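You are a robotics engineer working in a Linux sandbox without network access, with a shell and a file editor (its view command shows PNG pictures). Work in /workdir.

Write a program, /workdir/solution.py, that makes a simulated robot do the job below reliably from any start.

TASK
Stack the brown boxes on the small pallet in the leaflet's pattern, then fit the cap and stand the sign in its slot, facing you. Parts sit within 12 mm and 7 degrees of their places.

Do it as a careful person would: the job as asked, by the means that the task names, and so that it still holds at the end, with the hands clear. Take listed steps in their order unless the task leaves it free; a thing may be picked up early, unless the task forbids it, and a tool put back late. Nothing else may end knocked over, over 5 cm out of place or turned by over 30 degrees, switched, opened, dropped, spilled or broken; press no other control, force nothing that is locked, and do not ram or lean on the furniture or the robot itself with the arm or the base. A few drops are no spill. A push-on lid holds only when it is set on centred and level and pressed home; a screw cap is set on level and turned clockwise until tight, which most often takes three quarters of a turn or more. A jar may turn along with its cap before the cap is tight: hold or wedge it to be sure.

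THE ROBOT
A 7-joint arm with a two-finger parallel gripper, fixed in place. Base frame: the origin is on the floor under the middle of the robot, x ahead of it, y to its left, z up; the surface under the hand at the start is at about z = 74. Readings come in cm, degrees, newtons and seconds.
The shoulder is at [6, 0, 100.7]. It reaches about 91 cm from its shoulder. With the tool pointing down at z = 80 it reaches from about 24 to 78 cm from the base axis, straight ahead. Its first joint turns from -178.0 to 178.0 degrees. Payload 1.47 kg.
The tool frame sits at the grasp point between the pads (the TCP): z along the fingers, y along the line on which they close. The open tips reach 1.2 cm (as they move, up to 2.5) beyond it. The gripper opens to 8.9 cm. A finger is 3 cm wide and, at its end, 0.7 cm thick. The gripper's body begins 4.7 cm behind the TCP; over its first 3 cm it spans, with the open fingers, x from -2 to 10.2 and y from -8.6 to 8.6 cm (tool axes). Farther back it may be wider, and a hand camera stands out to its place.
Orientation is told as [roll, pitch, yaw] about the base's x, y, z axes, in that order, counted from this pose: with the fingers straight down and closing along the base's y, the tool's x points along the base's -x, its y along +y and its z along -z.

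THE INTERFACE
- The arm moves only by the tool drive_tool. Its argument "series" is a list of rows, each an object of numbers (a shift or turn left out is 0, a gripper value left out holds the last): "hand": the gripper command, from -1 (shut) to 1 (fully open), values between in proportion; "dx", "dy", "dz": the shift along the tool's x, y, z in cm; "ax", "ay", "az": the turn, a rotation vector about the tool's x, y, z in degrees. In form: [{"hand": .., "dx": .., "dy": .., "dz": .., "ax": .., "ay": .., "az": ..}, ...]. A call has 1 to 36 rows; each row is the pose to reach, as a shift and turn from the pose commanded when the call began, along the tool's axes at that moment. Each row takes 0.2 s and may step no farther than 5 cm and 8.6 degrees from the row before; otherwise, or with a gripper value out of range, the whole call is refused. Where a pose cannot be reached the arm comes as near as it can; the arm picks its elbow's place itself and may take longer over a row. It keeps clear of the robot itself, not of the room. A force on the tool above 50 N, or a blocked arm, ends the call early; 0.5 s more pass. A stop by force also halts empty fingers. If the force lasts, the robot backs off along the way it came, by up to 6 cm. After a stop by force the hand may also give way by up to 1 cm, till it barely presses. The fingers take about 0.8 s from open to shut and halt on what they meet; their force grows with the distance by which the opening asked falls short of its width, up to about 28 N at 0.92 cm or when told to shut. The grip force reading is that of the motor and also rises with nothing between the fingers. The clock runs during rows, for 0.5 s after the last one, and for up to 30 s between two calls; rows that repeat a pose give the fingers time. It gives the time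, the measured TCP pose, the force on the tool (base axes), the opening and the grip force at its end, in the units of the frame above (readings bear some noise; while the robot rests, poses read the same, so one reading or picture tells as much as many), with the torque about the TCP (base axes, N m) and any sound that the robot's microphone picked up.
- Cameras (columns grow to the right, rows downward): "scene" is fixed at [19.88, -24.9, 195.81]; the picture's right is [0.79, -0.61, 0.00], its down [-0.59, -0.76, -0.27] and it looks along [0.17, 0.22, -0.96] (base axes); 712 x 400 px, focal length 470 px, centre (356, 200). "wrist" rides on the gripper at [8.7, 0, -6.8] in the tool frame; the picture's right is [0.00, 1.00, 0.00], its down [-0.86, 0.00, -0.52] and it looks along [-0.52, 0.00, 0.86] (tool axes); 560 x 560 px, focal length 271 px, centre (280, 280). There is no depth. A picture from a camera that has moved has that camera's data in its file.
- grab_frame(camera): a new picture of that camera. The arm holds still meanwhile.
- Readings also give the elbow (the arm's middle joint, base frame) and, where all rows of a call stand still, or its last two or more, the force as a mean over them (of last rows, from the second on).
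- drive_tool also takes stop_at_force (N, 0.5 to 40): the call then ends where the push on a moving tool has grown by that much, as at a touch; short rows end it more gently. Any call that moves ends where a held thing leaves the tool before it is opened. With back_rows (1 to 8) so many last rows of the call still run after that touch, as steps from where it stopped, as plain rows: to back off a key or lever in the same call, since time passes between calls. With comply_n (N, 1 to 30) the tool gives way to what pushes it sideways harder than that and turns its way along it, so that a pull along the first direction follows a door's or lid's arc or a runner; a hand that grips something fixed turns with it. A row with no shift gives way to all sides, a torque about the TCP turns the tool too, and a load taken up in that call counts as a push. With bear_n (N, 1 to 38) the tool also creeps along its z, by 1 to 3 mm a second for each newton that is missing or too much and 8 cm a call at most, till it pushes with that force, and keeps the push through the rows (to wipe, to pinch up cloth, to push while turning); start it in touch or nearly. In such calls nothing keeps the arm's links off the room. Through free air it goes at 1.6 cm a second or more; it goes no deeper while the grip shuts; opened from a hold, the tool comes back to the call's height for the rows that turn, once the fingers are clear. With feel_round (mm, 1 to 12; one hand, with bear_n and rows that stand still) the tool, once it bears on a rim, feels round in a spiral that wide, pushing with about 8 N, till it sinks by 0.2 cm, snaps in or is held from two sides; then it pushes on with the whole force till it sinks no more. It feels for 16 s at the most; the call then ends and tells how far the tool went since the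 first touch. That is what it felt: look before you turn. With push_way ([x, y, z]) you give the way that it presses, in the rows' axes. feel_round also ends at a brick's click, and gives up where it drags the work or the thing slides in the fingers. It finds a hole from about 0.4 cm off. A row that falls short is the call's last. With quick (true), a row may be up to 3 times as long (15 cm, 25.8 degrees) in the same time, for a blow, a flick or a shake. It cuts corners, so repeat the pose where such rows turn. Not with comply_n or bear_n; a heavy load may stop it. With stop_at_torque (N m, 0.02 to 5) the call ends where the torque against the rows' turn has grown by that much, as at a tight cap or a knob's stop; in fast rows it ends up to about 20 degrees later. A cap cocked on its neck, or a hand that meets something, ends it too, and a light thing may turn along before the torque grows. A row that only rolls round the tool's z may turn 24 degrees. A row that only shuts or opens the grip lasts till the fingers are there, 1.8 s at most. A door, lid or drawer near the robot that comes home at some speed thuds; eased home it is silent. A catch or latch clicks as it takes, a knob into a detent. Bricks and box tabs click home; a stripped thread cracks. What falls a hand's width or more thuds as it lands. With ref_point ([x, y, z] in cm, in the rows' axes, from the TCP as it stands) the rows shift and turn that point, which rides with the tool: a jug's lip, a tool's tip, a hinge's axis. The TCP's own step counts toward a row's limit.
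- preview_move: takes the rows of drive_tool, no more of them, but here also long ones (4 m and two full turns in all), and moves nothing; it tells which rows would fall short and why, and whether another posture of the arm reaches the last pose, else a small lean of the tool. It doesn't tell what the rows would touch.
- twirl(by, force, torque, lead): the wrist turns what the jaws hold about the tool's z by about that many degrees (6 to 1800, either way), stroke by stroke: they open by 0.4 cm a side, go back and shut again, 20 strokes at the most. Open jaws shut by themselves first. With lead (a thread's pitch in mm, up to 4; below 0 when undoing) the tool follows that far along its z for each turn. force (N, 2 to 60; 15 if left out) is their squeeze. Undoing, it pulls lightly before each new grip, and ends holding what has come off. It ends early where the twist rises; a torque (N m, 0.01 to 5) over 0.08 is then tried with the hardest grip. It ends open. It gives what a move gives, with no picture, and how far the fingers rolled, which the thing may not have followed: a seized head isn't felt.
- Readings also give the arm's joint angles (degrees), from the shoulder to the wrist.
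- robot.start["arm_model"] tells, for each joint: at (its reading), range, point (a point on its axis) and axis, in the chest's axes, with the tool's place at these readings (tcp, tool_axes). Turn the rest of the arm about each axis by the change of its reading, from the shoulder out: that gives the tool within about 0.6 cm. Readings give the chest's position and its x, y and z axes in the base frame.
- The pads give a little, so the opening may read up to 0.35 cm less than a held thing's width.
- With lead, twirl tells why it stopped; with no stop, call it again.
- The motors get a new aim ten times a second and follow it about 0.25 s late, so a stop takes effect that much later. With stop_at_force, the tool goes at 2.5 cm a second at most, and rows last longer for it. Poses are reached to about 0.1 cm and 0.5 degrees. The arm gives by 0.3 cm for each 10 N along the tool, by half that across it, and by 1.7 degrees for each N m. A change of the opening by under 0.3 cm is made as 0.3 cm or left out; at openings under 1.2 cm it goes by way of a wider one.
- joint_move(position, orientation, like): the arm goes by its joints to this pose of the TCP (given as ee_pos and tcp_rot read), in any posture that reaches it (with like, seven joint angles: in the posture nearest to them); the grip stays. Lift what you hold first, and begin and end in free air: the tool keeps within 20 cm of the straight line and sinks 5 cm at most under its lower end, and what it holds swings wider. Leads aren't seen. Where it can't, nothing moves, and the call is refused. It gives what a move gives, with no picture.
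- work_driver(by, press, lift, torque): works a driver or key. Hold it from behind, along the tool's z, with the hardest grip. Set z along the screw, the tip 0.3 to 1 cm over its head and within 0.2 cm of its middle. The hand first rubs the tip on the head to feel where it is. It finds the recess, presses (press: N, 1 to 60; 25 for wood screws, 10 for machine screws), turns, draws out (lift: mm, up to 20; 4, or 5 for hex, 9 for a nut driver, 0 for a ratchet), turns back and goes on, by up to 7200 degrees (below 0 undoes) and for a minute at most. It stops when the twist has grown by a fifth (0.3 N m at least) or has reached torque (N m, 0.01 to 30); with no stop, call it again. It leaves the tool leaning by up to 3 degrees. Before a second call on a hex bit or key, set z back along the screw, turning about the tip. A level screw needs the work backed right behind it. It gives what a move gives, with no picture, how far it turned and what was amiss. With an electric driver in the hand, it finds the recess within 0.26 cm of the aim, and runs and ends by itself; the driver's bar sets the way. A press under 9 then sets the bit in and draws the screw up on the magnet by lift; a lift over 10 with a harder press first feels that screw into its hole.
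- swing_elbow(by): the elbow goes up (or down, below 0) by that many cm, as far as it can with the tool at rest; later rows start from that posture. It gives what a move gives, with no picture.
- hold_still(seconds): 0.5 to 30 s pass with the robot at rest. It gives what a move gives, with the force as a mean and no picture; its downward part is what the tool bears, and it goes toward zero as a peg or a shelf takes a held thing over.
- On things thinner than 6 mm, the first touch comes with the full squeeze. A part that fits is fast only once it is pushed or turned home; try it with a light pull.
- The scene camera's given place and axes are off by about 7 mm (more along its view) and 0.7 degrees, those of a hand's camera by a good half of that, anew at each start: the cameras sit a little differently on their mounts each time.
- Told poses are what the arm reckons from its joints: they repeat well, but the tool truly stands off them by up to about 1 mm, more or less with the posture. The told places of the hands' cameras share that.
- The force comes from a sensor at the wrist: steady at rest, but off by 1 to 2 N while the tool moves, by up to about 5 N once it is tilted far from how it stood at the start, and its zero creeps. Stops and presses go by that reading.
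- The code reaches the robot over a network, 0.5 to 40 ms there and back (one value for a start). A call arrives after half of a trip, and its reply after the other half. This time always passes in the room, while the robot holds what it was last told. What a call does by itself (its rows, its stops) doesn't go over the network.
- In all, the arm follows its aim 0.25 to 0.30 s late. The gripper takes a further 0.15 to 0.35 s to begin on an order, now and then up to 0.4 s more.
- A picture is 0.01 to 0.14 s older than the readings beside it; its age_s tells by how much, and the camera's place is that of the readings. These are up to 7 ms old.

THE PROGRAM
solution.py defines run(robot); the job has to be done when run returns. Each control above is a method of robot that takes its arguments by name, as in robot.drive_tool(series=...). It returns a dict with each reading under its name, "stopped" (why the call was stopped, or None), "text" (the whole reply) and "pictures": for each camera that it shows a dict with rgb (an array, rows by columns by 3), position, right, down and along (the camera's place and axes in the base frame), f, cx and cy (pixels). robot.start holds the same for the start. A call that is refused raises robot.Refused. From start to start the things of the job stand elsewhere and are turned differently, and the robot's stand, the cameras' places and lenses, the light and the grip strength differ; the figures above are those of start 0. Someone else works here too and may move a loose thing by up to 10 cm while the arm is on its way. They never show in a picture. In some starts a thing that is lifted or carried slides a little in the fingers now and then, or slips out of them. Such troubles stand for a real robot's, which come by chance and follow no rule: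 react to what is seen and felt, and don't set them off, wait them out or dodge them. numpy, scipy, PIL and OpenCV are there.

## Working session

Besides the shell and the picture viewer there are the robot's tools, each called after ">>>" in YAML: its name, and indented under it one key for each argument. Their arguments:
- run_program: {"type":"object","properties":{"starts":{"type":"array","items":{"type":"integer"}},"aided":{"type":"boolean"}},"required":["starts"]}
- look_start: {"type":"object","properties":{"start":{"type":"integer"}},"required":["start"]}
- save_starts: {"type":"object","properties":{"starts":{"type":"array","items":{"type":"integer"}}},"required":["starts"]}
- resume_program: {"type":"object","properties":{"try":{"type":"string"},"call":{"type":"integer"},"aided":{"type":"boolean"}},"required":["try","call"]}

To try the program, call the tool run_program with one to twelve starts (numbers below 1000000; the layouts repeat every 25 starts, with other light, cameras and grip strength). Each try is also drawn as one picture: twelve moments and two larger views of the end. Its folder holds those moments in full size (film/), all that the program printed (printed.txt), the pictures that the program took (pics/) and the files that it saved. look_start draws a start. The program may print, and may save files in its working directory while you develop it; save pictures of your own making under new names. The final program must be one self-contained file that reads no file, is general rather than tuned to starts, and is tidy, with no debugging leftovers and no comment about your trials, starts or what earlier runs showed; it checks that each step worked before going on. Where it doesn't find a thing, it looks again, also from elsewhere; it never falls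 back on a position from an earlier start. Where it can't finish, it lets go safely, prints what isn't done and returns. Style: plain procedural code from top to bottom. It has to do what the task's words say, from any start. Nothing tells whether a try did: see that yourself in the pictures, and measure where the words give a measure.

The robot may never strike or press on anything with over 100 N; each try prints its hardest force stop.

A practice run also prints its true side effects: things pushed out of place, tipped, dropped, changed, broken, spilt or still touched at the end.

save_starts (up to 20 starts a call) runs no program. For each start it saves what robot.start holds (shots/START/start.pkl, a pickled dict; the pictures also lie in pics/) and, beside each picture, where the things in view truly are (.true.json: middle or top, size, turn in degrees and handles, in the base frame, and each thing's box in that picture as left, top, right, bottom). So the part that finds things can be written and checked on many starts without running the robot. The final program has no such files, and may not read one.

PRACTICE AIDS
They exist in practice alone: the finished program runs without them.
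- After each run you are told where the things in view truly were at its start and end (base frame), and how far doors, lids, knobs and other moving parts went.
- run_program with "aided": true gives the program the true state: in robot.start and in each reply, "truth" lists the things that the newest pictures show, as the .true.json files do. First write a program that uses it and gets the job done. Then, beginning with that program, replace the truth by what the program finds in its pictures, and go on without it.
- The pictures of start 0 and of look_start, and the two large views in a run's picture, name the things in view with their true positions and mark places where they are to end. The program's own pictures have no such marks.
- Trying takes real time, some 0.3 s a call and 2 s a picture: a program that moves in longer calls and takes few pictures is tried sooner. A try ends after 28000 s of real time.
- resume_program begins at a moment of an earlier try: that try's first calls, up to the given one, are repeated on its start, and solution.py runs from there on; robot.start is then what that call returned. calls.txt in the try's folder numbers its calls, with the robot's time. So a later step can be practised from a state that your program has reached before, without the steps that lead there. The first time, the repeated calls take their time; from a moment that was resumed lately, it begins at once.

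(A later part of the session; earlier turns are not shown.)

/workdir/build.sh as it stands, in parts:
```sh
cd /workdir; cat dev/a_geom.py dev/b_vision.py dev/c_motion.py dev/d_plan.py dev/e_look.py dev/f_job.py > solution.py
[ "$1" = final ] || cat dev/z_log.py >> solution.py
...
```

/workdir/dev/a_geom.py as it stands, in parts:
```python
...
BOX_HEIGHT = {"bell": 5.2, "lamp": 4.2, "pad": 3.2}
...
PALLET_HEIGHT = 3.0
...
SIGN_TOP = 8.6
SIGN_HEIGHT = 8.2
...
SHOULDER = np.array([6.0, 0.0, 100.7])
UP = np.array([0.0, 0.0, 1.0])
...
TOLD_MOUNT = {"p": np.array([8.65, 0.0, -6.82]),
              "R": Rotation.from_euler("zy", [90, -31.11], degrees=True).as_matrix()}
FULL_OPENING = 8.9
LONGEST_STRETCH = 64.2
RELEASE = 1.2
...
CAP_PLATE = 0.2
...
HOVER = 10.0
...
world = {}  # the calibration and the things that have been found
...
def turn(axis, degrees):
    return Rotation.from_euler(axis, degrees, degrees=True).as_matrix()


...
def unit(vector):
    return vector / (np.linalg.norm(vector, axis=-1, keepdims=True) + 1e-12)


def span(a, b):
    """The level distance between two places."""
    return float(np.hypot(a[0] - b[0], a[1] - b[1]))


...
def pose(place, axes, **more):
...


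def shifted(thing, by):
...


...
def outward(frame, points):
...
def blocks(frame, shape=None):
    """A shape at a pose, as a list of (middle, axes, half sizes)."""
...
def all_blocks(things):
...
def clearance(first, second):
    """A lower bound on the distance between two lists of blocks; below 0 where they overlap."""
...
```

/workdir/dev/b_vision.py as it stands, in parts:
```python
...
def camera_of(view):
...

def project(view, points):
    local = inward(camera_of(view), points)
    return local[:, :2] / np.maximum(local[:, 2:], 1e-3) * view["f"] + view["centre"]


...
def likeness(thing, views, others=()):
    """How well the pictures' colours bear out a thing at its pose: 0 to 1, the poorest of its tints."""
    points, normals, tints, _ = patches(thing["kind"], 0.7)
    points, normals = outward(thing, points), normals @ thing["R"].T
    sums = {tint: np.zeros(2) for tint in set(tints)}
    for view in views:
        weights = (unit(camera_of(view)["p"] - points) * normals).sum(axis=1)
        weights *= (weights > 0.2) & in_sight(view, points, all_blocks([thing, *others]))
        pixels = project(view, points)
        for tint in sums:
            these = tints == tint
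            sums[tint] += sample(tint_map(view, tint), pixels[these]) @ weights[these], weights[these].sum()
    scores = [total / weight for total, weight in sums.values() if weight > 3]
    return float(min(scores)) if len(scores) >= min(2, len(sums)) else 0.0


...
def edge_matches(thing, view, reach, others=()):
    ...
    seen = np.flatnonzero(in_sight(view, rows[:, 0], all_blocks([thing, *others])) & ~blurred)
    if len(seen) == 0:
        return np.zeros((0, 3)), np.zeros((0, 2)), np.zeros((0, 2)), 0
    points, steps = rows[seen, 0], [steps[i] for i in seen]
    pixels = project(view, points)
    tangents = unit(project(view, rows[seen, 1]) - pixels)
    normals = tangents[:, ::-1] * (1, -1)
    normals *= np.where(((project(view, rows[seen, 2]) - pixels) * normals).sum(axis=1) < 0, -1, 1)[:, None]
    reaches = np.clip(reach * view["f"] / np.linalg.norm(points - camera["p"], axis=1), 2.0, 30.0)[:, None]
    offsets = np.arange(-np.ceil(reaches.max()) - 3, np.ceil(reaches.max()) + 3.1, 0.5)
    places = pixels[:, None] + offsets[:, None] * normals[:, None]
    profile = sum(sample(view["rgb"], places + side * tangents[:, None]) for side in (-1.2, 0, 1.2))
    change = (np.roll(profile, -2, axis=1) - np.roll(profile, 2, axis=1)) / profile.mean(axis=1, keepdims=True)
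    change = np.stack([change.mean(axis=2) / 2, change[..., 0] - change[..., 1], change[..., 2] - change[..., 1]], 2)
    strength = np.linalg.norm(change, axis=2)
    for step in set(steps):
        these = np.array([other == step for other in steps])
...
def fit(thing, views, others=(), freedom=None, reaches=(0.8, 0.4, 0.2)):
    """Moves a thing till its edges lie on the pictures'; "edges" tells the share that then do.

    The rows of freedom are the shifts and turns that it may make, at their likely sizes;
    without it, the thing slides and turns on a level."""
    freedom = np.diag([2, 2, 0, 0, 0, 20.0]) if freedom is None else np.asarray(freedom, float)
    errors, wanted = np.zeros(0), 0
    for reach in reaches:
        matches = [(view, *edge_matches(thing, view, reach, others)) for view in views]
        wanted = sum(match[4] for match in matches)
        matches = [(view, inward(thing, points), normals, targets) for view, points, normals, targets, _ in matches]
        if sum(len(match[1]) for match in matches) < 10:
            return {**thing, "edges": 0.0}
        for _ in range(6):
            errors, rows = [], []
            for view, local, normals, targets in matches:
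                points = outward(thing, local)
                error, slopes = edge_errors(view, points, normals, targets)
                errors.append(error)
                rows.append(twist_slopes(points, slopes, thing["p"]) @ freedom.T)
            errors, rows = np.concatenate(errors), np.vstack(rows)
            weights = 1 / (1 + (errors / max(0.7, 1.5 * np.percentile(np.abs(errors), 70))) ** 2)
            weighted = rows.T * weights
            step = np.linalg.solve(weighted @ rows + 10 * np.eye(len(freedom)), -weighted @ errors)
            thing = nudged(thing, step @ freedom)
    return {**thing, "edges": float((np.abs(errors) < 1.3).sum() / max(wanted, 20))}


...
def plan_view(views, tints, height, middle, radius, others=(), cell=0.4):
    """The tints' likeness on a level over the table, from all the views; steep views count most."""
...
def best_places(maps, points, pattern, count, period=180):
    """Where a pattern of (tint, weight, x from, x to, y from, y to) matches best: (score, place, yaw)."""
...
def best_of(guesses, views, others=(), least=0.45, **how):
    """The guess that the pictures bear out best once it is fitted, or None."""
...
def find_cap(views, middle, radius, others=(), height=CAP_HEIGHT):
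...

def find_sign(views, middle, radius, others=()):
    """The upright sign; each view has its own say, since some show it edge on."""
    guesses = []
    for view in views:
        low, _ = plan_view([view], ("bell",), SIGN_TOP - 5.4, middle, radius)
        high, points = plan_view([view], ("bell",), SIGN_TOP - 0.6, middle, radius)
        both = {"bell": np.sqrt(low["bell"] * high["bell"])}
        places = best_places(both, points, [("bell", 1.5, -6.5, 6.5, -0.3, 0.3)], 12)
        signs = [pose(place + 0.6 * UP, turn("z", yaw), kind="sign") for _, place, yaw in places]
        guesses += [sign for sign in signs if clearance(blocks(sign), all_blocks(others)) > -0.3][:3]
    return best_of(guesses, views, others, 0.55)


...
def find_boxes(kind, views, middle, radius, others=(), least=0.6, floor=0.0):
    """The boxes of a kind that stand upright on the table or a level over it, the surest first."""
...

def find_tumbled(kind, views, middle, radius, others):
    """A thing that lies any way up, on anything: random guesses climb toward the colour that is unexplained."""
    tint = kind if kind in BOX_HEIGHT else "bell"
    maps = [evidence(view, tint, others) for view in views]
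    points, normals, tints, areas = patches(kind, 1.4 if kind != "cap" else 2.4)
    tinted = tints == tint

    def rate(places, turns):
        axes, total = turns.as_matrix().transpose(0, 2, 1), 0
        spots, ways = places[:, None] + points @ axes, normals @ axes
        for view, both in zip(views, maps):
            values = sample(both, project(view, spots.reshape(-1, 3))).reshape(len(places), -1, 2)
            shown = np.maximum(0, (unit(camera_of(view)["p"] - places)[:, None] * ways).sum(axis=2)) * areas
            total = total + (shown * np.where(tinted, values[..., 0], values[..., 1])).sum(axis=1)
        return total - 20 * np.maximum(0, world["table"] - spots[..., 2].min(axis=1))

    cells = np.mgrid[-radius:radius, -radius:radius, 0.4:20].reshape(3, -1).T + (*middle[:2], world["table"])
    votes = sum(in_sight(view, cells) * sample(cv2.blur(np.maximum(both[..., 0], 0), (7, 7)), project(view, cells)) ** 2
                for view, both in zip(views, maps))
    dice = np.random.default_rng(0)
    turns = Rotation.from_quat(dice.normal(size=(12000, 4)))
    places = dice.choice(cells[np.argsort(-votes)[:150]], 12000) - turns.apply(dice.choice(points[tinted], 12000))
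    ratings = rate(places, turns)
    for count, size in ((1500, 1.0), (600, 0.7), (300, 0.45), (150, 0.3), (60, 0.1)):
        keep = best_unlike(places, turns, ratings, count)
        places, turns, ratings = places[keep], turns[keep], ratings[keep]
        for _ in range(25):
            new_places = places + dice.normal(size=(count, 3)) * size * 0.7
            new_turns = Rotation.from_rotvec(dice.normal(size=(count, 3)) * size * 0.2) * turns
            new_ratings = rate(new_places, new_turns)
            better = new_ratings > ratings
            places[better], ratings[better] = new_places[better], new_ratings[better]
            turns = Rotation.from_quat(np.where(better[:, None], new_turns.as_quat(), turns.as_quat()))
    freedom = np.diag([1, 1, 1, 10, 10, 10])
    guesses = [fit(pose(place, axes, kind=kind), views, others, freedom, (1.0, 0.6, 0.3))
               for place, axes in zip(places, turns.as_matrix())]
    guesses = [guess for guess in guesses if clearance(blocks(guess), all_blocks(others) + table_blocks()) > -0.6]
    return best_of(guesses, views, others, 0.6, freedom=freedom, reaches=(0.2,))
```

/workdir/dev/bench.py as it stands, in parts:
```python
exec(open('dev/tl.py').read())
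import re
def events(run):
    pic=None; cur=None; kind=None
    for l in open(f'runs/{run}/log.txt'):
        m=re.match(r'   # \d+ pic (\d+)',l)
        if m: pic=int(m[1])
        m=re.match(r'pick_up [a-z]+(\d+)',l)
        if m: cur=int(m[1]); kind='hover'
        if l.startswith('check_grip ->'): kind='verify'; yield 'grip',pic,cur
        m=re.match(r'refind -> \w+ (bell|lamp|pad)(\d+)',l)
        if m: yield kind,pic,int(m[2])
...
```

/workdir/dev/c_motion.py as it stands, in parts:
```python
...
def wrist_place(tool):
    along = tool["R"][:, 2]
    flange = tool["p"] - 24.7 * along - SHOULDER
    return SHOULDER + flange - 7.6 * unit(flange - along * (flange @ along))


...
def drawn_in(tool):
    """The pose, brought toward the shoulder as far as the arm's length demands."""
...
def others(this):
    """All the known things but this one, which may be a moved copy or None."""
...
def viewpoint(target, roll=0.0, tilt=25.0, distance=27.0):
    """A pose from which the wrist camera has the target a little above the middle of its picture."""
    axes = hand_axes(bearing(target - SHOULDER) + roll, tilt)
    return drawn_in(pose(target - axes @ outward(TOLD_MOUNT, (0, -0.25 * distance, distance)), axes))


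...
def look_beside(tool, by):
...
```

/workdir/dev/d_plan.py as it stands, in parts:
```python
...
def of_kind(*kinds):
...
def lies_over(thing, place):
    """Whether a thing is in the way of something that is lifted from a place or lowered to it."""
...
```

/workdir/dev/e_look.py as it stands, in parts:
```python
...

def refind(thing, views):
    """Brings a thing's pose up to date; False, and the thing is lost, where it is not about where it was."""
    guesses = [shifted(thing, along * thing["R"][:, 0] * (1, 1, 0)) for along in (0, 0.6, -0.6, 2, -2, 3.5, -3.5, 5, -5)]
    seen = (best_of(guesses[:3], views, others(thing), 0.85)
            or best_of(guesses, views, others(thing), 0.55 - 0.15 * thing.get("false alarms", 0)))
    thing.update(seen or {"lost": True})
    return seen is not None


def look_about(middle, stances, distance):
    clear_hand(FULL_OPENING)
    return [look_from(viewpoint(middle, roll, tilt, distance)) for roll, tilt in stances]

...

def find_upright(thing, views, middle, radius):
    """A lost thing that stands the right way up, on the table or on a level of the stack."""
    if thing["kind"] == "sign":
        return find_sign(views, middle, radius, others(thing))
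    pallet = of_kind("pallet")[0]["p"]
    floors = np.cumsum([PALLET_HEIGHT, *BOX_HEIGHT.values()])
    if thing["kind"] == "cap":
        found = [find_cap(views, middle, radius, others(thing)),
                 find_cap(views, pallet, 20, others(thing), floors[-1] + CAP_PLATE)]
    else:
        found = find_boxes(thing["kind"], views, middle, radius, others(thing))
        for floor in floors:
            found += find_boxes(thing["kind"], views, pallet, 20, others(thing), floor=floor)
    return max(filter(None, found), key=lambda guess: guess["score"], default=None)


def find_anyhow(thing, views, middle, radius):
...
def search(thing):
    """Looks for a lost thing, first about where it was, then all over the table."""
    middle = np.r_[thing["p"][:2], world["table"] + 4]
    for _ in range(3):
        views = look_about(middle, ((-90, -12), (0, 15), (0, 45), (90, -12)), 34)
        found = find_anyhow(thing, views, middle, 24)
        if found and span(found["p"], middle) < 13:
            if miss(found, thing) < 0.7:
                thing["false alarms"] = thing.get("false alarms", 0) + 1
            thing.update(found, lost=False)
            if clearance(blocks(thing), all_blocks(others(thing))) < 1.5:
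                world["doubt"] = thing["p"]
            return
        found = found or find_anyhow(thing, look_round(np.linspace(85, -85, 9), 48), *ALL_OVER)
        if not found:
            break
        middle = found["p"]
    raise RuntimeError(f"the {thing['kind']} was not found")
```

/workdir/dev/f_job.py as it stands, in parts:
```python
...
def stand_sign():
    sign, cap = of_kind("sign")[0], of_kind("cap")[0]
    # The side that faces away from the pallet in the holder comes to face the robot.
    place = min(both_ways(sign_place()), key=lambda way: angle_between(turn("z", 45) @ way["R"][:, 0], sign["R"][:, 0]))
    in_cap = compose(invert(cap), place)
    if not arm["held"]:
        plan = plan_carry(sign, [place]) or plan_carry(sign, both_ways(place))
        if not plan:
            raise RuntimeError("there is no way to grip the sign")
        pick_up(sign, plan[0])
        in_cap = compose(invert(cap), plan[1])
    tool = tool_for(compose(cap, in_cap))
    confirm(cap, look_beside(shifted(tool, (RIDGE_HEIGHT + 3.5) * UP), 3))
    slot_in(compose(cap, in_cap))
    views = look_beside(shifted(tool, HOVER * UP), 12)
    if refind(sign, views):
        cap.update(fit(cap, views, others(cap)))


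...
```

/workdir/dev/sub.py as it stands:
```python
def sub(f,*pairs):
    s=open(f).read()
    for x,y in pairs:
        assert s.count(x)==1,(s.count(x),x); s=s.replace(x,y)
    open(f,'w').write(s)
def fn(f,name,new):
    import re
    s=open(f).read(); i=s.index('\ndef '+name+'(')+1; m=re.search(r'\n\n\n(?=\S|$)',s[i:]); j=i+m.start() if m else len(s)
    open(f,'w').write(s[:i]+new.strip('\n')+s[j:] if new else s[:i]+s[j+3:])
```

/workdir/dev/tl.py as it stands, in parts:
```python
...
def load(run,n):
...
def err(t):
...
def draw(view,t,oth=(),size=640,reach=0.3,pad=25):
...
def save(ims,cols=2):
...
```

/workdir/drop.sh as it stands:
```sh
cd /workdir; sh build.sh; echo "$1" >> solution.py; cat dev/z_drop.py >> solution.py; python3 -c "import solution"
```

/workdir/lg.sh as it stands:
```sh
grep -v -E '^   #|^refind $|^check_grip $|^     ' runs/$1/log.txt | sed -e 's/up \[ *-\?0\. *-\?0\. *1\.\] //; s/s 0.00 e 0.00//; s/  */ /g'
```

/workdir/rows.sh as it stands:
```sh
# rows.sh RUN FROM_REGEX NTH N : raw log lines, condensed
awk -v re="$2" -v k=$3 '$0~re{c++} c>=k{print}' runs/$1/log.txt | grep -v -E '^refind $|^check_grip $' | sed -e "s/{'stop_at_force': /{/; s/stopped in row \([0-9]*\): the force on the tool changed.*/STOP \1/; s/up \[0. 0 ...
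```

>>> run_program:
  starts: [19,21,23,24,1,8]
  aided: true

```text
start 19: the program ran to its end; ended at 708 s after 307 calls; force stops 0; side effects: none; picture: runs/016_start19/film.png
truly, at the start (base frame, cm): bell box middle [35.3, -11.8, 76.6], turned -143.0 degrees; bell box middle [78.6, -2.8, 76.6], turned 144.0 degrees; bell box middle [4.3, -46.2, 76.6], turned -59.0 degrees; bell box middle [60.4, 11.6, 76.6], turned -5.0 degrees; lamp box middle [56.7, -44.1, 76.1], turned -133.0 degrees; lamp box middle [50.4, 4.1, 76.1], turned -57.0 degrees; lamp box middle [23.5, -23.2, 76.1], turned 26.0 degrees; lamp box middle [-2.8, -64.8, 76.1], turned -136.0 degrees; pad box middle [50.8, -19.3, 75.6], turned -126.0 degrees; pad box middle [56.7, -4.4, 75.6], turned 45.0 degrees; pad box middle [64.2, -19.1, 75.6], turned -153.0 degrees; pad box middle [-1.1, -52.6, 75.6], turned 135.0 degrees; pallet cap middle [20.2, -57.7, 76.3], turned -137.0 degrees; header sign middle [9.6, -66.8, 78.5], turned -45.0 degrees
truly, at the end (base frame, cm): bell box middle [29.6, -33.3, 79.6], turned 45.0 degrees; bell box middle [33.3, -41.2, 79.6], turned 135.0 degrees; bell box middle [37.5, -29.7, 79.6], turned -45.0 degrees; bell box middle [41.2, -37.7, 79.6], turned -135.0 degrees; lamp box middle [41.3, -33.3, 84.3], turned 135.0 degrees; lamp box middle [47.2, -25.7, 76.1], turned -31.0 degrees; lamp box middle [23.5, -23.2, 76.1], turned 26.0 degrees; lamp box middle [37.4, -41.2, 84.3], turned -135.0 degrees; pad box middle [48.7, -16.6, 75.6], turned -146.0 degrees; pad box middle [56.7, -4.4, 75.6], turned 45.0 degrees; pad box middle [64.2, -19.1, 75.6], turned -153.0 degrees; pad box middle [-1.1, -52.6, 75.6], turned 135.0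 degrees; pallet cap middle [20.2, -57.7, 76.3], turned -137.0 degrees; header sign middle [9.6, -66.8, 78.5], turned -45.0 degrees
DROP bell 0.7 50
Trouble: dropped
DROP lamp 0.7 40
Trouble: dropped
Trouble: the lamp was not found
Trouble: the lamp was not found
Trouble: the lamp was not found
Trouble: the lamp was not found
Trouble: the lamp was not found
Not done: placing a lamp box, placing a lamp box, placing a pad box, placing a pad box, placing a pad box, placing a pad box, fitting the cap, standing the sign
calls 307 pics 109 cpu 137

start 21: the program ran to its end; ended at 1010 s after 473 calls; force stops 0; side effects: none; picture: runs/016_start21/film.png
truly, at the start (base frame, cm): bell box middle [56.3, 17.7, 76.6], turned -12.0 degrees; bell box middle [64.9, 39.5, 76.6], turned 5.0 degrees; bell box middle [44.6, -21.3, 76.6], turned 158.0 degrees; bell box middle [43.8, 46.9, 76.6], turned 114.0 degrees; lamp box middle [81.5, 8.7, 76.1], turned -120.0 degrees; lamp box middle [48.4, 34.9, 76.1], turned -9.0 degrees; lamp box middle [69.5, -14.0, 76.1], turned 5.0 degrees; lamp box middle [47.6, -53.7, 76.1], turned 13.0 degrees; pad box middle [44.5, 26.2, 75.6], turned 3.0 degrees; pad box middle [62.9, 29.3, 75.6], turned 26.0 degrees; pad box middle [57.4, 51.7, 75.6], turned 1.0 degrees; pad box middle [45.7, -32.1, 75.6], turned -170.0 degrees; pallet cap middle [66.7, -28.1, 76.3], turned -85.0 degrees; header sign middle [64.0, -40.5, 78.5], turned 0.0 degrees; small pallet middle [60.0, 0.0, 75.5], turned -90.0 degrees
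truly, at the end (base frame, cm): bell box middle [54.4, -2.5, 79.6], turned 90.0 degrees; bell box middle [57.5, 5.6, 79.6], turned -180.0 degrees; lamp box middle [54.3, 2.4, 84.3], turned -90.0 degrees; pallet cap middle [60.0, 0.0, 89.7], turned 90.0 degrees; header sign middle [60.0, 0.0, 94.0], turned -90.0 degrees; small pallet middle [60.0, 0.0, 75.5], turned -90.0 degrees
DROP bell 0.5 40
Trouble: dropped
DROP lamp 0.5 25
Trouble: dropped
Trouble: the pad is not where it was
DROP pad 0.7 40
Trouble: dropped
Trouble: the cap is not where it was
Done.
calls 473 pics 126 cpu 152

start 23: the program ran to its end; ended at 557 s after 170 calls; force stops 0; side effects: none; picture: runs/016_start23/film.png
truly, at the start (base frame, cm): bell box middle [38.0, 12.7, 76.6], turned 38.0 degrees; bell box middle [47.9, 39.2, 76.6], turned -35.0 degrees; bell box middle [41.9, -24.3, 76.6], turned 61.0 degrees; bell box middle [41.1, 53.7, 76.6], turned -19.0 degrees; lamp box middle [50.6, 26.0, 76.1], turned 164.0 degrees; lamp box middle [65.7, 49.0, 76.1], turned 37.0 degrees; lamp box middle [36.9, -4.3, 76.1], turned -61.0 degrees; lamp box middle [46.5, -45.6, 76.1], turned -101.0 degrees; pad box middle [37.1, 32.1, 75.6], turned 86.0 degrees; pad box middle [67.8, 29.4, 75.6], turned 140.0 degrees; pad box middle [52.6, 51.9, 75.6], turned -85.0 degrees; pad box middle [41.0, -34.7, 75.6], turned -1.0 degrees; pallet cap middle [60.4, -20.9, 76.3], turned 170.0 degrees; header sign middle [59.0, -40.5, 78.5], turned 0.0 degrees; small pallet middle [55.0, 0.0, 75.5], turned -90.0 degrees; leaflet middle [84.0, -23.5, 87.3], turned -88.0 degrees
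truly, at the end (base frame, cm): bell box middle [52.5, 5.6, 79.6], turned 0.0 degrees; bell box middle [58.0, 40.0, 76.6], turned 17.0 degrees; bell box middle [60.6, 2.6, 79.6], turned -90.0 degrees; bell box middle [57.7, -5.6, 79.6], turned 0.0 degrees; lamp box middle [50.5, 26.0, 76.1], turned 164.0 degrees; lamp box middle [65.7, 49.0, 76.1], turned 37.0 degrees; lamp box middle [36.9, -4.3, 76.1], turned -61.0 degrees; lamp box middle [46.5, -45.6, 76.1], turned -101.0 degrees; pad box middle [37.1, 32.1, 75.6], turned 86.0 degrees; pad box middle [68.4, 29.5, 75.6], turned 139.0 degrees; pad box middle [52.6, 51.9, 75.6], turned -85.0 degrees; pad box middle [41.0, -34.7, 75.6], turned -1.0 degrees; pallet cap middle [60.4, -20.9, 76.3], turned 170.0 degrees; header sign middle [59.0, -40.5, 78.5], turned 0.0 degrees
DROP bell 0.3 40
Trouble: dropped
Trouble: the bell is not where it was
Trouble: the bell is not where it was
Trouble: the bell is not where it was
Trouble: the bell is not where it was
Trouble: the bell is not where it was
Not done: placing a bell box, placing a lamp box, placing a lamp box, placing a lamp box, placing a lamp box, placing a pad box, placing a pad box, placing a pad box, placing a pad box, fitting the cap, standing the sign
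calls 170 pics 57 cpu 261

start 24: the program ran to its end; ended at 1007 s after 433 calls; force stops 0; side effects: none; picture: runs/016_start24/film.png
truly, at the start (base frame, cm): bell box middle [42.2, 16.5, 76.6], turned -142.0 degrees; bell box middle [64.7, 34.1, 76.6], turned 26.0 degrees; bell box middle [39.7, -17.2, 76.6], turned 118.0 degrees; bell box middle [41.8, 45.3, 76.6], turned -52.0 degrees; lamp box middle [58.7, 17.3, 76.1], turned -5.0 degrees; lamp box middle [55.3, 52.4, 76.1], turned -24.0 degrees; lamp box middle [37.0, -3.0, 76.1], turned 70.0 degrees; lamp box middle [43.9, -45.4, 76.1], turned -145.0 degrees; pad box middle [40.0, 28.8, 75.6], turned -19.0 degrees; pad box middle [59.6, 24.9, 75.6], turned -4.0 degrees; pad box middle [57.5, 43.0, 75.6], turned -2.0 degrees; pad box middle [40.7, -35.5, 75.6], turned -3.0 degrees; pallet cap middle [62.7, -24.1, 76.3], turned 9.0 degrees; header sign middle [59.0, -40.5, 78.5], turned 0.0 degrees; small pallet middle [55.0, 0.0, 75.5], turned -90.0 degrees
truly, at the end (base frame, cm): bell box middle [52.5, 5.6, 79.6], turned 180.0 degrees; bell box middle [57.8, -5.7, 79.6], turned 0.0 degrees; bell box middle [49.5, -2.5, 79.6], turned -90.0 degrees; bell box middle [60.7, 2.6, 79.6], turned -90.0 degrees; lamp box middle [49.5, 2.4, 84.3], turned -90.0 degrees; lamp box middle [52.6, -5.6, 84.3], turned 0.0 degrees; lamp box middle [60.7, -2.7, 84.3], turned -90.0 degrees; pad box middle [38.3, 11.5, 75.6], turned 61.0 degrees; pad box middle [60.6, 2.5, 88.0], turned 90.0 degrees; pad box middle [57.8, -5.6, 88.0], turned 0.0 degrees; pad box middle [52.5, 5.6, 88.0], turned 0.0 degrees; pallet cap middle [62.7, -24.1, 76.3], turned 9.0 degrees; header sign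 middle [59.0, -40.5, 78.5], turned 0.0 degrees
DROP bell 0.3 40
Trouble: dropped
DROP lamp 0.3 40
Trouble: dropped
DROP pad 0.7 40
Trouble: dropped
Trouble: the pad is not where it was
Trouble: the arm did not get to its goal
Trouble: the arm did not get to its goal
Trouble: the arm did not get to its goal
Trouble: the arm did not get to its goal
Trouble: the arm did not get to its goal
Not done: placing a pad box, fitting the cap, standing the sign
calls 433 pics 121 cpu 152

start 1: the program ran to its end; ended at 317 s after 144 calls; force stops 0; side effects: none; picture: runs/016_start1/film.png
truly, at the start (base frame, cm): bell box middle [39.9, 19.1, 76.6], turned 154.0 degrees; bell box middle [32.7, 63.6, 76.6], turned 82.0 degrees; bell box middle [62.1, 0.4, 76.6], turned -135.0 degrees; bell box middle [2.0, 61.1, 76.6], turned 23.0 degrees; lamp box middle [26.9, 31.3, 76.1], turned -27.0 degrees; lamp box middle [13.7, 53.8, 76.1], turned -16.0 degrees; lamp box middle [51.4, 10.6, 76.1], turned 49.0 degrees; lamp box middle [73.9, -15.0, 76.1], turned 51.0 degrees; pad box middle [34.8, 42.4, 75.6], turned 28.0 degrees; pad box middle [59.7, 57.4, 75.6], turned 169.0 degrees; pad box middle [19.3, 68.2, 75.6], turned -166.0 degrees; pad box middle [92.8, 7.5, 75.6], turned 101.0 degrees; pallet cap middle [72.1, 21.6, 76.3], turned -138.0 degrees; header sign middle [81.0, 9.6, 78.5], turned 45.0 degrees
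truly, at the end (base frame, cm): bell box middle [40.9, 10.4, 76.6], turned 147.0 degrees; bell box middle [55.5, 33.3, 79.6], turned 45.0 degrees; bell box middle [43.8, 37.6, 79.6], turned -135.0 degrees; bell box middle [51.7, 41.2, 79.6], turned -45.0 degrees; lamp box middle [26.9, 31.3, 76.1], turned -27.0 degrees; lamp box middle [13.7, 53.8, 76.1], turned -16.0 degrees; lamp box middle [51.5, 10.5, 76.1], turned 50.0 degrees; lamp box middle [73.9, -15.0, 76.1], turned 51.0 degrees; pad box middle [34.8, 42.4, 75.6], turned 28.0 degrees; pad box middle [59.7, 57.4, 75.6], turned 169.0 degrees; pad box middle [19.3, 68.2, 75.6], turned -166.0 degrees; pad box middle [92.8, 7.5, 75.6], turned 101.0 degrees; pallet cap middle [72.1, 21.6, 76.3], turned -138.0 degrees; header sign middle [81.0, 9.6, 78.5], turned 45.0 degrees; small pallet middle [49.5, 35.4, 75.5], turned -45.0 degrees
Trouble: the bell slipped out of the fingers
DROP bell 0.3 40
Trouble: dropped
Trouble: the arm did not get to its goal
Trouble: the arm did not get to its goal
Trouble: the arm did not get to its goal
Trouble: the arm did not get to its goal
Trouble: the arm did not get to its goal
Not done: placing a bell box, placing a lamp box, placing a lamp box, placing a lamp box, placing a lamp box, placing a pad box, placing a pad box, placing a pad box, placing a pad box, fitting the cap, standing the sign
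calls 144 pics 38 cpu 29

start 8: the program ran to its end; ended at 250 s after 109 calls; force stops 0; side effects: none; picture: runs/016_start8/film.png
truly, at the start (base frame, cm): bell box middle [42.0, 10.4, 76.6], turned 85.0 degrees; bell box middle [57.6, 41.4, 76.6], turned -102.0 degrees; bell box middle [43.4, -8.1, 76.6], turned -47.0 degrees; bell box middle [42.7, 47.1, 76.6], turned 40.0 degrees; lamp box middle [76.7, 33.6, 76.1], turned 101.0 degrees; lamp box middle [45.8, 32.5, 76.1], turned -22.0 degrees; lamp box middle [43.9, -26.4, 76.1], turned -155.0 degrees; lamp box middle [66.1, -55.9, 76.1], turned 5.0 degrees; pad box middle [46.3, 23.3, 75.6], turned 8.0 degrees; pad box middle [54.5, 11.4, 75.6], turned -176.0 degrees; pad box middle [67.1, 21.0, 75.6], turned -71.0 degrees; pad box middle [44.3, -45.8, 75.6], turned -41.0 degrees; pallet cap middle [61.8, -30.4, 76.3], turned -85.0 degrees; header sign middle [64.0, -45.5, 78.5], turned 0.0 degrees
truly, at the end (base frame, cm): bell box middle [42.0, 10.4, 76.6], turned 85.0 degrees; bell box middle [62.7, -10.6, 79.6], turned 180.0 degrees; bell box middle [47.1, -7.4, 78.5], turned -24.0 degrees; bell box middle [65.6, -2.4, 79.6], turned -90.0 degrees; lamp box middle [76.7, 33.6, 76.1], turned 101.0 degrees; lamp box middle [45.8, 32.5, 76.1], turned -22.0 degrees; lamp box middle [43.9, -26.4, 76.1], turned -155.0 degrees; lamp box middle [66.1, -55.9, 76.1], turned 5.0 degrees; pad box middle [46.3, 23.3, 75.6], turned 8.0 degrees; pad box middle [54.5, 11.4, 75.6], turned -176.0 degrees; pad box middle [67.1, 21.0, 75.6], turned -71.0 degrees; pad box middle [44.3, -45.8, 75.6], turned -41.0 degrees; pallet cap middle [61.8, -30.4, 76.3], turned -85.0 degrees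; header sign middle [64.0, -45.5, 78.5], turned 0.0 degrees; small pallet middle [60.0, -5.0, 75.5], turned -90.0 degrees
DROP bell 0.3 25
Trouble: dropped
Trouble: the arm did not get to its goal
Trouble: the arm did not get to its goal
Trouble: the arm did not get to its goal
Trouble: the arm did not get to its goal
Trouble: the arm did not get to its goal
Not done: placing a bell box, placing a bell box, placing a lamp box, placing a lamp box, placing a lamp box, placing a lamp box, placing a pad box, placing a pad box, placing a pad box, placing a pad box, fitting the cap, standing the sign
calls 109 pics 28 cpu 28
```

```bash
cd /workdir && for r in 1 8 24; do echo "== $r"; grep -m1 -B9 'did not get to its goal' runs/016_start$r/log.txt | sed -e "s/{'stop_at_force': /{/; s/up \[0. 0. 1.\] //; s/drive //; s/ t [0-9.]* / /; s/F \[[^]]*\] //; s/  */ /g" | cut -c1-160; done; echo == 23; sh lg.sh 016_start23 | grep -A22 'DROP' | cut -c1-150;  echo == 19; sh rows.sh 016_start19 'DROP lamp' 1 44 | grep -v '\] el' | cut -c1-100 | tr '\n' ' '
```

```text
== 1
 # 100 19 [46.34, 15.65, 103.79] [-0.1, -12.0, 120.9] w 8.83 [ 22 -7 -6 113 11 77 72] el 130 
 # 101 pic 29
 # 102 21 [38.09, 19.09, 104.23] [-0.3, 15.1, -149.4] w 8.83 [ 37 -33 -5 139 -4 59 3] el 128 
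 # 103 pic 30
 # 104 10 [27.53, 12.8, 99.61] [0.0, 44.5, -149.1] w 8.83 [ 70 -116 -27 181 -54 79 36] el 92 
untwist 
 # 105 2 [27.51, 12.77, 100.74] [0.1, 44.5, -149.1] w 8.83 [ 72 -113 -24 179 -52 78 37] el 94 
 # 106 joint 0 [47.3, 24.51, 111.69] [0.0, 10.0, -149.3] w 8.83 [ 33 -8 -2 103 0 74 0] el 130 
 # 107 14 [27.46, 12.83, 99.77] [-0.2, 44.8, -149.4] w 8.83 [ 69 -116 -26 181 -53 78 36] el 92 
TROUBLE the arm did not get to its goal
== 8
 # 65 22 [47.15, -13.5, 103.78] [0.0, -12.0, 81.1] w 8.87 [ 45 -16 -62 113 -2 76 84] el 130 
 # 66 pic 19
 # 67 21 [42.95, -5.67, 104.19] [0.1, 15.0, 171.1] w 8.87 [ 48 -47 -41 136 -37 71 31] el 123 
 # 68 pic 20
 # 69 11 [30.79, -3.73, 99.74] [-0.1, 44.9, 171.5] w 8.87 [ 30 -116 -27 181 -53 78 35] el 92 
untwist 
 # 70 2 [30.77, -3.74, 100.71] [0.0, 44.8, 171.5] w 8.87 [ 31 -113 -25 179 -52 78 36] el 94 
 # 71 joint 0 [53.49, -7.24, 111.71] [0.2, 10.1, 171.3] w 8.87 [ -8 -8 -1 103 0 74 0] el 130 
 # 72 14 [30.65, -3.75, 101.42] [-0.2, 44.8, 171.0] w 8.87 [ -21 -104 11 181 20 60 -14] el 98 
TROUBLE the arm did not get to its goal
== 24
 # 389 22 [40.68, 4.74, 103.74] [-0.2, -11.7, 109.5] w 8.87 [ 16 -23 -13 128 6 78 73] el 130 
 # 390 pic 112
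 # 391 21 [33.45, 9.59, 104.31] [-0.4, 14.8, -160.6] w 8.87 [ 36 -52 -12 149 -12 69 11] el 123 
 # 392 pic 113
 # 393 11 [21.56, 5.61, 102.33] [-0.3, 45.3, -160.8] w 8.87 [ 139 -116 16 169 -43 137 81] el 93 
untwist 
 # 394 2 [21.61, 5.58, 103.29] [-0.1, 45.2, -160.7] w 8.87 [ 138 -113 14 167 -43 136 81] el 94 
 # 395 joint 0 [51.12, 16.31, 111.71] [0.1, 10.0, -160.1] w 8.87 [ 20 -8 0 103 0 74 0] el 130 
 # 396 16 [21.67, 5.6, 102.3] [-0.4, 45.1, -160.4] w 8.87 [ 140 -116 16 169 -43 138 81] el 92 
TROUBLE the arm did not get to its goal
== 23
DROP bell3 [55.27 29.14 87.9 ] -177.1 up [-0.63 0. 0.77] s 0.86 e 0.82 0.3 40
TROUBLE dropped
search bell3 [55.27 29.14 87.9 ] -177.1 up [-0.63 0. 0.77] s 0.86 e 0.82
search -> bell3 [57.96 39.97 76.6 ] 16.7 up [ 0.01 -0.01 -1. ] s 0.93 e 0.99 ERR [-0.04 -0.03 0. ] -0 tilt 180
look_over [57.96 39.97 76.6 ]
refind -> False bell3 [57.96 39.97 76.6 ] 16.7 up [ 0.01 -0.01 -1. ] s 0.93 e 0.99 moved [0. 0. 0.] miss 0.00 ERR [-0.04 -0.03 0. ] -0 tilt 180
refind -> True lamp9 [65.67 48.9 76.1 ] 37.1 s 0.87 e 0.84 moved [-0.01 -0.05 0. ] miss 0.05 ERR [-0.03 -0.1 0. ] 0 tilt 0
search bell3 [57.96 39.97 76.6 ] 16.7 up [ 0.01 -0.01 -1. ] s 0.93 e 0.99
search -> bell3 [57.97 39.94 76.6 ] -163.4 up [-0.01 -0. -1. ] s 0.94 e 0.96 ERR [-0.03 -0.06 -0. ] -0 tilt 180
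look_over [57.97 39.94 76.6 ]
refind -> False bell3 [57.97 39.94 76.6 ] -163.4 up [-0.01 -0. -1. ] s 0.94 e 0.96 moved [0. 0. 0.] miss 0.00 ERR [-0.03 -0.06 -0. ] -0 tilt 180
refind -> True lamp9 [65.67 48.92 76.1 ] 37.1 s 0.87 e 0.83 moved [-0.01 0.01 0. ] miss 0.02 ERR [-0.03 -0.08 0. ] 0 tilt 0
search bell3 [57.97 39.94 76.6 ] -163.4 up [-0.01 -0. -1. ] s 0.94 e 0.96
search -> bell3 [57.98 39.95 76.62] -163.4 up [-0.01 0. -1. ] s 0.94 e 0.96 ERR [-0.02 -0.05 0.02] -0 tilt 180
look_over [57.98 39.95 76.62]
refind -> False bell3 [57.98 39.95 76.62] -163.4 up [-0.01 0. -1. ] s 0.94 e 0.96 moved [0. 0. 0.] miss 0.00 ERR [-0.02 -0.05 0.02] -0 tilt 180
refind -> True lamp9 [65.66 48.91 76.1 ] 37.2 s 0.89 e 0.87 moved [-0. -0. 0.] miss 0.00 ERR [-0.04 -0.09 0. ] 0 tilt 0
search bell3 [57.98 39.95 76.62] -163.4 up [-0.01 0. -1. ] s 0.94 e 0.96
search -> bell3 [57.96 39.94 76.63] -163.4 up [-0. 0.01 -1. ] s 0.94 e 0.96 ERR [-0.04 -0.06 0.03] -0 tilt 180
look_over [57.96 39.94 76.63]
refind -> False bell3 [57.96 39.94 76.63] -163.4 up [-0. 0.01 -1. ] s 0.94 e 0.96 moved [0. 0. 0.] miss 0.00 ERR [-0.04 -0.06 0.03] -0 tilt 180
refind -> True lamp9 [65.67 48.92 76.1 ] 37.1 s 0.87 e 0.83 moved [0. 0.01 0. ] miss 0.01 ERR [-0.03 -0.08 0. ] 0 tilt 0
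search bell3 [57.96 39.94 76.63] -163.4 up [-0. 0.01 -1. ] s 0.94 e 0.96
== 19
DROP lamp7 [ 40.82 -28.2 93.46] 131.3 up [-0.64 -0. 0.76] s 0.74 e 0.69 0.7 40 TROUBLE dropped search lamp7 [ 40.82 -28.2 93.46] 131.3 up [-0.64 -0. 0.76] s 0.74 e 0.69  # 170 pic 45  # 172 pic 46  # 174 pic 47  # 176 pic 48  # 178 pic 49  # 180 pic 50  # 182 pic 51  # 184 pic 52  # 186 pic 53  # 188 pic 54  # 190 pic 55  # 192 pic 56  # 194 pic 57 TROUBLE the lamp was not found search lamp7 [ 40.82 -28.2 93.46] 131.3 up [-0.64 -0. 0.76] s 0.74 e 0.69  # 198 pic 58  # 200 pic 59  # 202 pic 60  # 204 pic 61 
```

```bash
cd /workdir && cat > t.py <<'EOF'
exec(open('dev/tl.py').read())
V=[load('016_start19',n) for n in (45,46,47,48)]
t=[t for t in world['things'] if t.get('lost')][0]
x=min([x for x in T if x['name']=='lamp box'],key=lambda x:span(x['centre'],(47,-25.7))); print(x['tilt'])
g=pose(x['centre'],turn('z',x['yaw'])@turn('x',x['tilt']),kind='lamp'); f=fit(g,V,others(t)); print(f['edges'],likeness(f,V,others(t)),clearance(blocks(f),all_blocks(others(t))))
save([draw(v,f,others(t),320,pad=50) for v in V],4)
EOF
python3 t.py
```

```text
180
0.8310344827586207 0.6604917390204103 -0.8939670022740014
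```

View /workdir/pics/m.png

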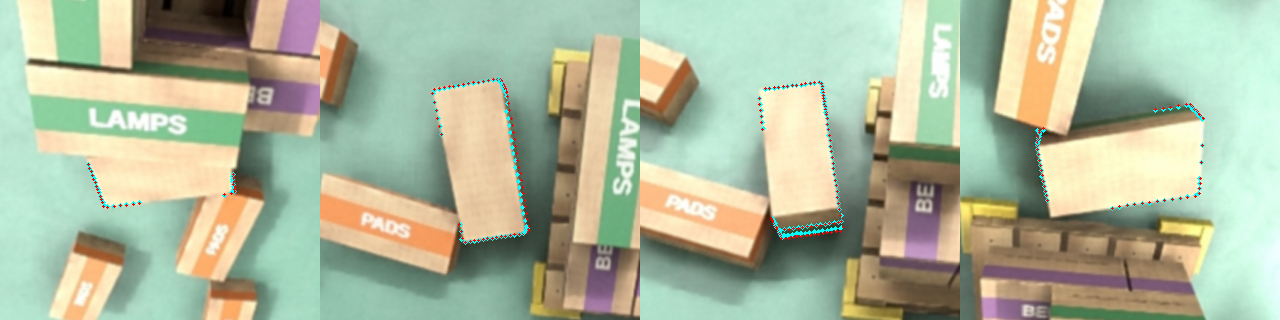

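```bash
cd /workdir && cat > e.py <<'EOF'
exec(open('dev/sub.py').read())
B='dev/b_vision.py'
sub(B,('''    return float(min(scores)) if len(scores) >= min(2, len(sums)) else 0.0''',
'''    enough = len(scores) >= min(2, len(sums)) or sum(sums.values())[1] > 50
    return float(min(scores)) if enough else 0.0'''),
('''    freedom = np.diag([1, 1, 1, 10, 10, 10])
    guesses = [fit(pose(place, axes, kind=kind), views, others, freedom, (1.0, 0.6, 0.3))
               for place, axes in zip(places, turns.as_matrix())]
''','''    return [pose(place, axes, kind=kind) for place, axes in zip(places, turns.as_matrix())]


def overturned_guesses(kind, views, middle, radius, others):
    """Where a box may lie upside down on the table, showing little but its plain bottom."""
    pattern = [("brown", 1.8, -5.5, 5.5, -2.5, 2.5), ("brown", -1.3, -6.5, 6.5, -3.5, 3.5)]
    places = best_places(*plan_view(views, ("brown",), BOX_HEIGHT[kind], middle, radius, others), pattern, 8)
    return [pose(place - BOX_HEIGHT[kind] / 2 * UP, turn("xz", (180, yaw)), kind=kind) for _, place, yaw in places]


def find_tumbled(kind, views, middle, radius, others):
    """A thing that lies any way up, on anything."""
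    guesses = climbed_guesses(kind, views, middle, radius, others)
    if kind in BOX_HEIGHT:
        guesses += overturned_guesses(kind, views, middle, radius, others)
    freedom = np.diag([1, 1, 1, 10, 10, 10])
    guesses = [fit(guess, views, others, freedom, (1.0, 0.6, 0.3)) for guess in guesses]
'''),
('''def find_tumbled(kind, views, middle, radius, others):
    """A thing that lies any way up, on anything: random guesses climb toward the colour that is unexplained."""''',
'''def climbed_guesses(kind, views, middle, radius, others):
    """Random poses of a thing, after they have climbed toward the colour that is unexplained."""'''),
('cells = np.mgrid[-radius:radius, -radius:radius, 0.4:20]','cells = np.mgrid[-radius:radius, -radius:radius, 0.4:22]'))
sub('dev/c_motion.py',('''    return drawn_in(pose(target - axes @ outward(TOLD_MOUNT, (0, -0.25 * distance, distance)), axes))''',
'''    tool = pose(target - axes @ outward(TOLD_MOUNT, (0, -0.25 * distance, distance)), axes)
    out = unit((target - SHOULDER) * (1, 1, 0))
    cramped = 24 - (outward(tool, (0, 0, -HAND_LENGTH)) - SHOULDER) @ out
    return drawn_in(shifted(tool, max(0, cramped) * out))'''),('24.7 * along','HAND_LENGTH * along'))
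sub('dev/a_geom.py',('FULL_OPENING = 8.9','FULL_OPENING = 8.9\nHAND_LENGTH = 24.7'))
E='dev/e_look.py'
fn(E,'look_over','''
def recheck(middle, radius, views):
    """Measures anew what stands uncovered about a place."""
    loose = [thing for thing in of_kind("cap", *BOX_HEIGHT) if not thing.get("lost")]
    for thing in loose:
        covered = any(lies_over(other, thing) for other in loose if other is not thing)
        if span(thing["p"], middle) < radius and not covered:
            refind(thing, views)


def look_over(middle):
    recheck(middle, 13, look_about(middle, ((-40, 15), (40, 15)), 26))
''')
sub(E,('''(0, 45), (90, -12)), 34)
''','''(0, 40), (90, -12)), 34)
        recheck(middle, 18, views)
'''),('''span(found["p"], middle) < 13''','''span(found["p"], middle) < 11'''),
('''            if clearance(blocks(thing), all_blocks(others(thing))) < 1.5:
                world["doubt"] = thing["p"]
''',''))
sub('dev/f_job.py',('''    if refind(sign, views):
        cap.update(fit(cap, views, others(cap)))''','''    refind(sign, views)
    refind(cap, views)'''))
EOF
python3 e.py; cat > t.py <<'EOF'
exec(open('dev/tl.py').read())
V=[load('016_start19',n) for n in (45,46,47,48)]
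t=[t for t in world['things'] if t.get('lost')][0]; m=np.r_[t['p'][:2],78]
recheck(m,18,V); print([(x['kind'],x['p']) for x in world['things'] if x.get('lost')])
f=find_anyhow(t,V,m,24); print(f and (f['score'],err(f),f['R'][2]))
for r in (2,3,4,5,6,7,10,11,13,15,17):
    import re
    L=open(f'runs/014_start{r}/log.txt').read(); n=int(re.search(r'pic (\d+)',L[L.index('slot_in'):])[1])
    V=[load(f'014_start{r}',k) for k in (n,n+1)]; s,c=of_kind('sign')[0],of_kind('cap')[0]
    print(r,refind(s,V),round(s['score'],2),refind(c,V),round(c['score'],2),err(c))
EOF
python3 t.py
```

```text
[('lamp', array([ 40.82, -28.2 ,  93.46])), ('pad', array([ 50.69, -19.27,  75.6 ]))]
(0.716690569497058, array([-0.13,  0.04,  0.01,  0.33]), array([ 0.01, -0.  , -1.  ]))
2 True 1.0 True 0.91 [0.01 0.13 0.02 0.45]
3 True 0.97 True 0.87 [ 0.06 -0.13  0.02 -0.33]
4 True 0.99 True 0.89 [-0.04  0.02  0.02 -0.11]
5 True 0.86 True 0.91 [ 0.09  0.04  0.02 -0.23]
6 True 0.98 True 0.89 [-0.07 -0.1   0.02 -0.02]
7 True 0.98 True 0.87 [ 0.09 -0.09  0.02  0.08]
10 True 0.73 True 0.71 [ 1.15 -0.83  0.02  0.52]
11 True 0.99 True 0.87 [0.08 0.02 0.02 0.14]
13 True 0.87 True 0.89 [ 0.02  0.13  0.02 -0.33]
15 True 0.99 True 0.88 [-0.06  0.11  0.02  0.  ]
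17 True 0.91 True 0.89 [-0.04  0.15  0.02  0.28]
```

```bash
cd /workdir && cat > t.py <<'EOF'
exec(open('dev/tl.py').read())
V=[load('014_start10',k) for k in (71,72)]; s,c=of_kind('sign')[0],of_kind('cap')[0]
for v in V:
    f=fit(c,[v],others(c)); print(f['p']-c['p'],f['edges'],likeness(f,[v],others(c)))
    f=fit(s,[v],others(s)); print(f['p']-s['p'],f['edges'],likeness(f,[v],others(s)))
save([draw(v,t,others(t),400,pad=30) for t in (c,s) for v in V],4)
EOF
python3 t.py
```

```text
[-0.02  0.03  0.  ] 0.8505747126436781 0.9490438603439735
[-0.06 -0.07  0.  ] 0.9880952380952381 0.9991456155270779
[0.03 0.22 0.  ] 1.0 0.9530845109813364
[0.04 0.14 0.  ] 0.9761904761904762 0.9835626021229577
```

View /workdir/pics/m.png

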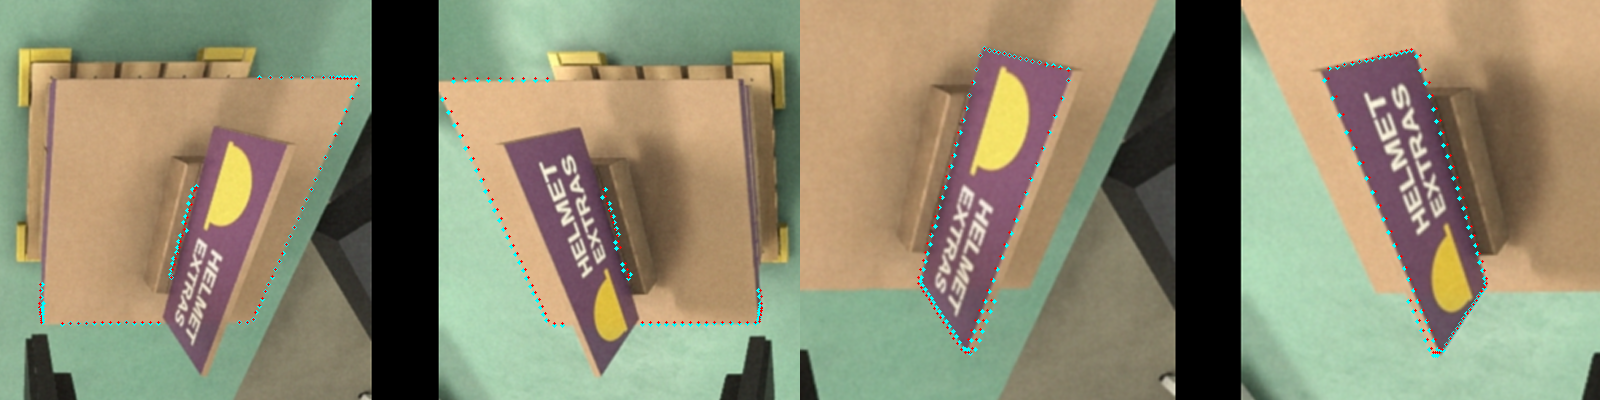

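```bash
cd /workdir && cat > e.py <<'EOF'
exec(open('dev/sub.py').read())
B='dev/b_vision.py'
sub(B,('''    return {**thing, "edges": float((np.abs(errors) < 1.3).sum() / max(wanted, 20))}''',
'''    # Views from different places disagree by up to a millimetre.
    allowed = np.concatenate([1.3 + 0.08 * (len(views) > 1) * view["f"] / distances(view, outward(thing, local))
                              for view, local, _, _ in matches])
    return {**thing, "edges": float((np.abs(errors) < allowed).sum() / max(wanted, 20))}'''),
('''    errors, wanted = np.zeros(0), 0
''',''),
('''np.linalg.norm(points - camera["p"], axis=1), 2.0''','''distances(view, points), 2.0'''),
('''def project(''','''def distances(view, points):
    return np.linalg.norm(points - camera_of(view)["p"], axis=1)


def project('''),
('def find_sign(views, middle, radius, others=()):','def find_sign(views, middle, radius, others=(), height=SIGN_TOP):'),
('SIGN_TOP - 5.4','height - 5.4'),('SIGN_TOP - 0.6','height - 0.6'))
E='dev/e_look.py'
fn(E,'refind','''
def refind(thing, views):
    """Brings a thing's pose up to date; False, and the thing is lost, where it is not about where it was."""
    seen, least = None, 0.55 - 0.1 * min(2, thing.get("false alarms", 0))
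    for shifts in ((0,), (0.7, -0.7), (2, -2, 3.5, -3.5, 5, -5)):
        guesses = [shifted(thing, by * thing["R"][:, 0] * (1, 1, 0)) for by in shifts]
        to_beat = seen["score"] + 0.04 * shifts[0] if seen else least
        if to_beat < 0.97:
            seen = best_of(guesses, views, others(thing), to_beat) or seen
    thing.update(seen or {"lost": True})
    return seen is not None
''')
fn(E,'find_upright','''
def find_upright(thing, views, middle, radius):
    """A lost thing that stands the right way up, on the table or on a level of the stack."""
    rest, pallet = others(thing), of_kind("pallet")[0]["p"]
    floors = np.cumsum([PALLET_HEIGHT, *BOX_HEIGHT.values()])
    if thing["kind"] == "sign":
        found = [find_sign(views, middle, radius, rest),
                 find_sign(views, pallet, 20, rest, floors[-1] + CAP_PLATE + SIGN_HEIGHT)]
    elif thing["kind"] == "cap":
        found = [find_cap(views, middle, radius, rest), find_cap(views, pallet, 20, rest, floors[-1] + CAP_PLATE)]
    else:
        found = find_boxes(thing["kind"], views, middle, radius, rest)
        for floor in floors:
            found += find_boxes(thing["kind"], views, pallet, 20, rest, floor=floor)
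    return max(filter(None, found), key=lambda guess: guess["score"], default=None)
''')
sub(B,('''clearance(blocks(sign), all_blocks(others)) > -0.3]''','''clearance(blocks(sign)[:1], all_blocks(others)) > -0.3]'''))
sub('dev/f_job.py',('''    views = look_beside(shifted(tool, HOVER * UP), 12)
    refind(sign, views)
    refind(cap, views)''','''    refind(sign, look_beside(shifted(tool, HOVER * UP), 12))'''))
EOF
python3 e.py; cat dev/bench.py; sh drop.sh 'DROPS=lambda:[3,7,11]; SHARES=[.3,.5,.7]; TILTS=[25,40,50]'
```

```text
exec(open('dev/tl.py').read())
import re
def events(run):
    pic=None; cur=None; kind=None
    for l in open(f'runs/{run}/log.txt'):
        m=re.match(r'   # \d+ pic (\d+)',l)
        if m: pic=int(m[1])
        m=re.match(r'pick_up [a-z]+(\d+)',l)
        if m: cur=int(m[1]); kind='hover'
        if l.startswith('check_grip ->'): kind='verify'; yield 'grip',pic,cur
        m=re.match(r'refind -> \w+ (bell|lamp|pad)(\d+)',l)
        if m: yield kind,pic,int(m[2])
def bench(runs,off=0.):
    R={}; rng=np.random.default_rng(0)
    for run in runs:
        for k,pic,i in events(run):
            v=load(run,pic); t=world['things'][i]
            if t['kind']=='cap': continue
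            t=nudged(t,rng.uniform(-1,1,6)*off*np.array([1,1,0,0,0,4]))
            if k=='grip':
                x,y,z=v['tool']['R'].T
                f=fit(t,[v],others(t),[np.r_[x, 0, 0, 0], np.r_[0.1 * y, 0, 0, 0], np.r_[z, 0, 0, 0], np.r_[0, 0, 0, 10 * y], np.r_[0, 0, 0, z]],(.5,.25,.12))
            else: f=fit(t,[v],others(t))
            e=err(f); e[:3]=e[:3]@v['tool']['R']; R.setdefault(k,[]).append(np.r_[e,f['R'][:,2]@v['tool']['R'][:,0]*57.3-t['R'][:,2]@v['tool']['R'][:,0]*57.3,f['edges'],likeness(f,[v],others(t))])
    for k,E in R.items(): E=np.array(E); print(k,len(E),'mean',np.nanmean(E,0),'max',np.nanmax(abs(E[:,:5]),0),'min',E[:,5:].min(0))
if __name__=='__main__': bench(sys.argv[1:]); bench(sys.argv[1:],.5)
1587 solution.py
```

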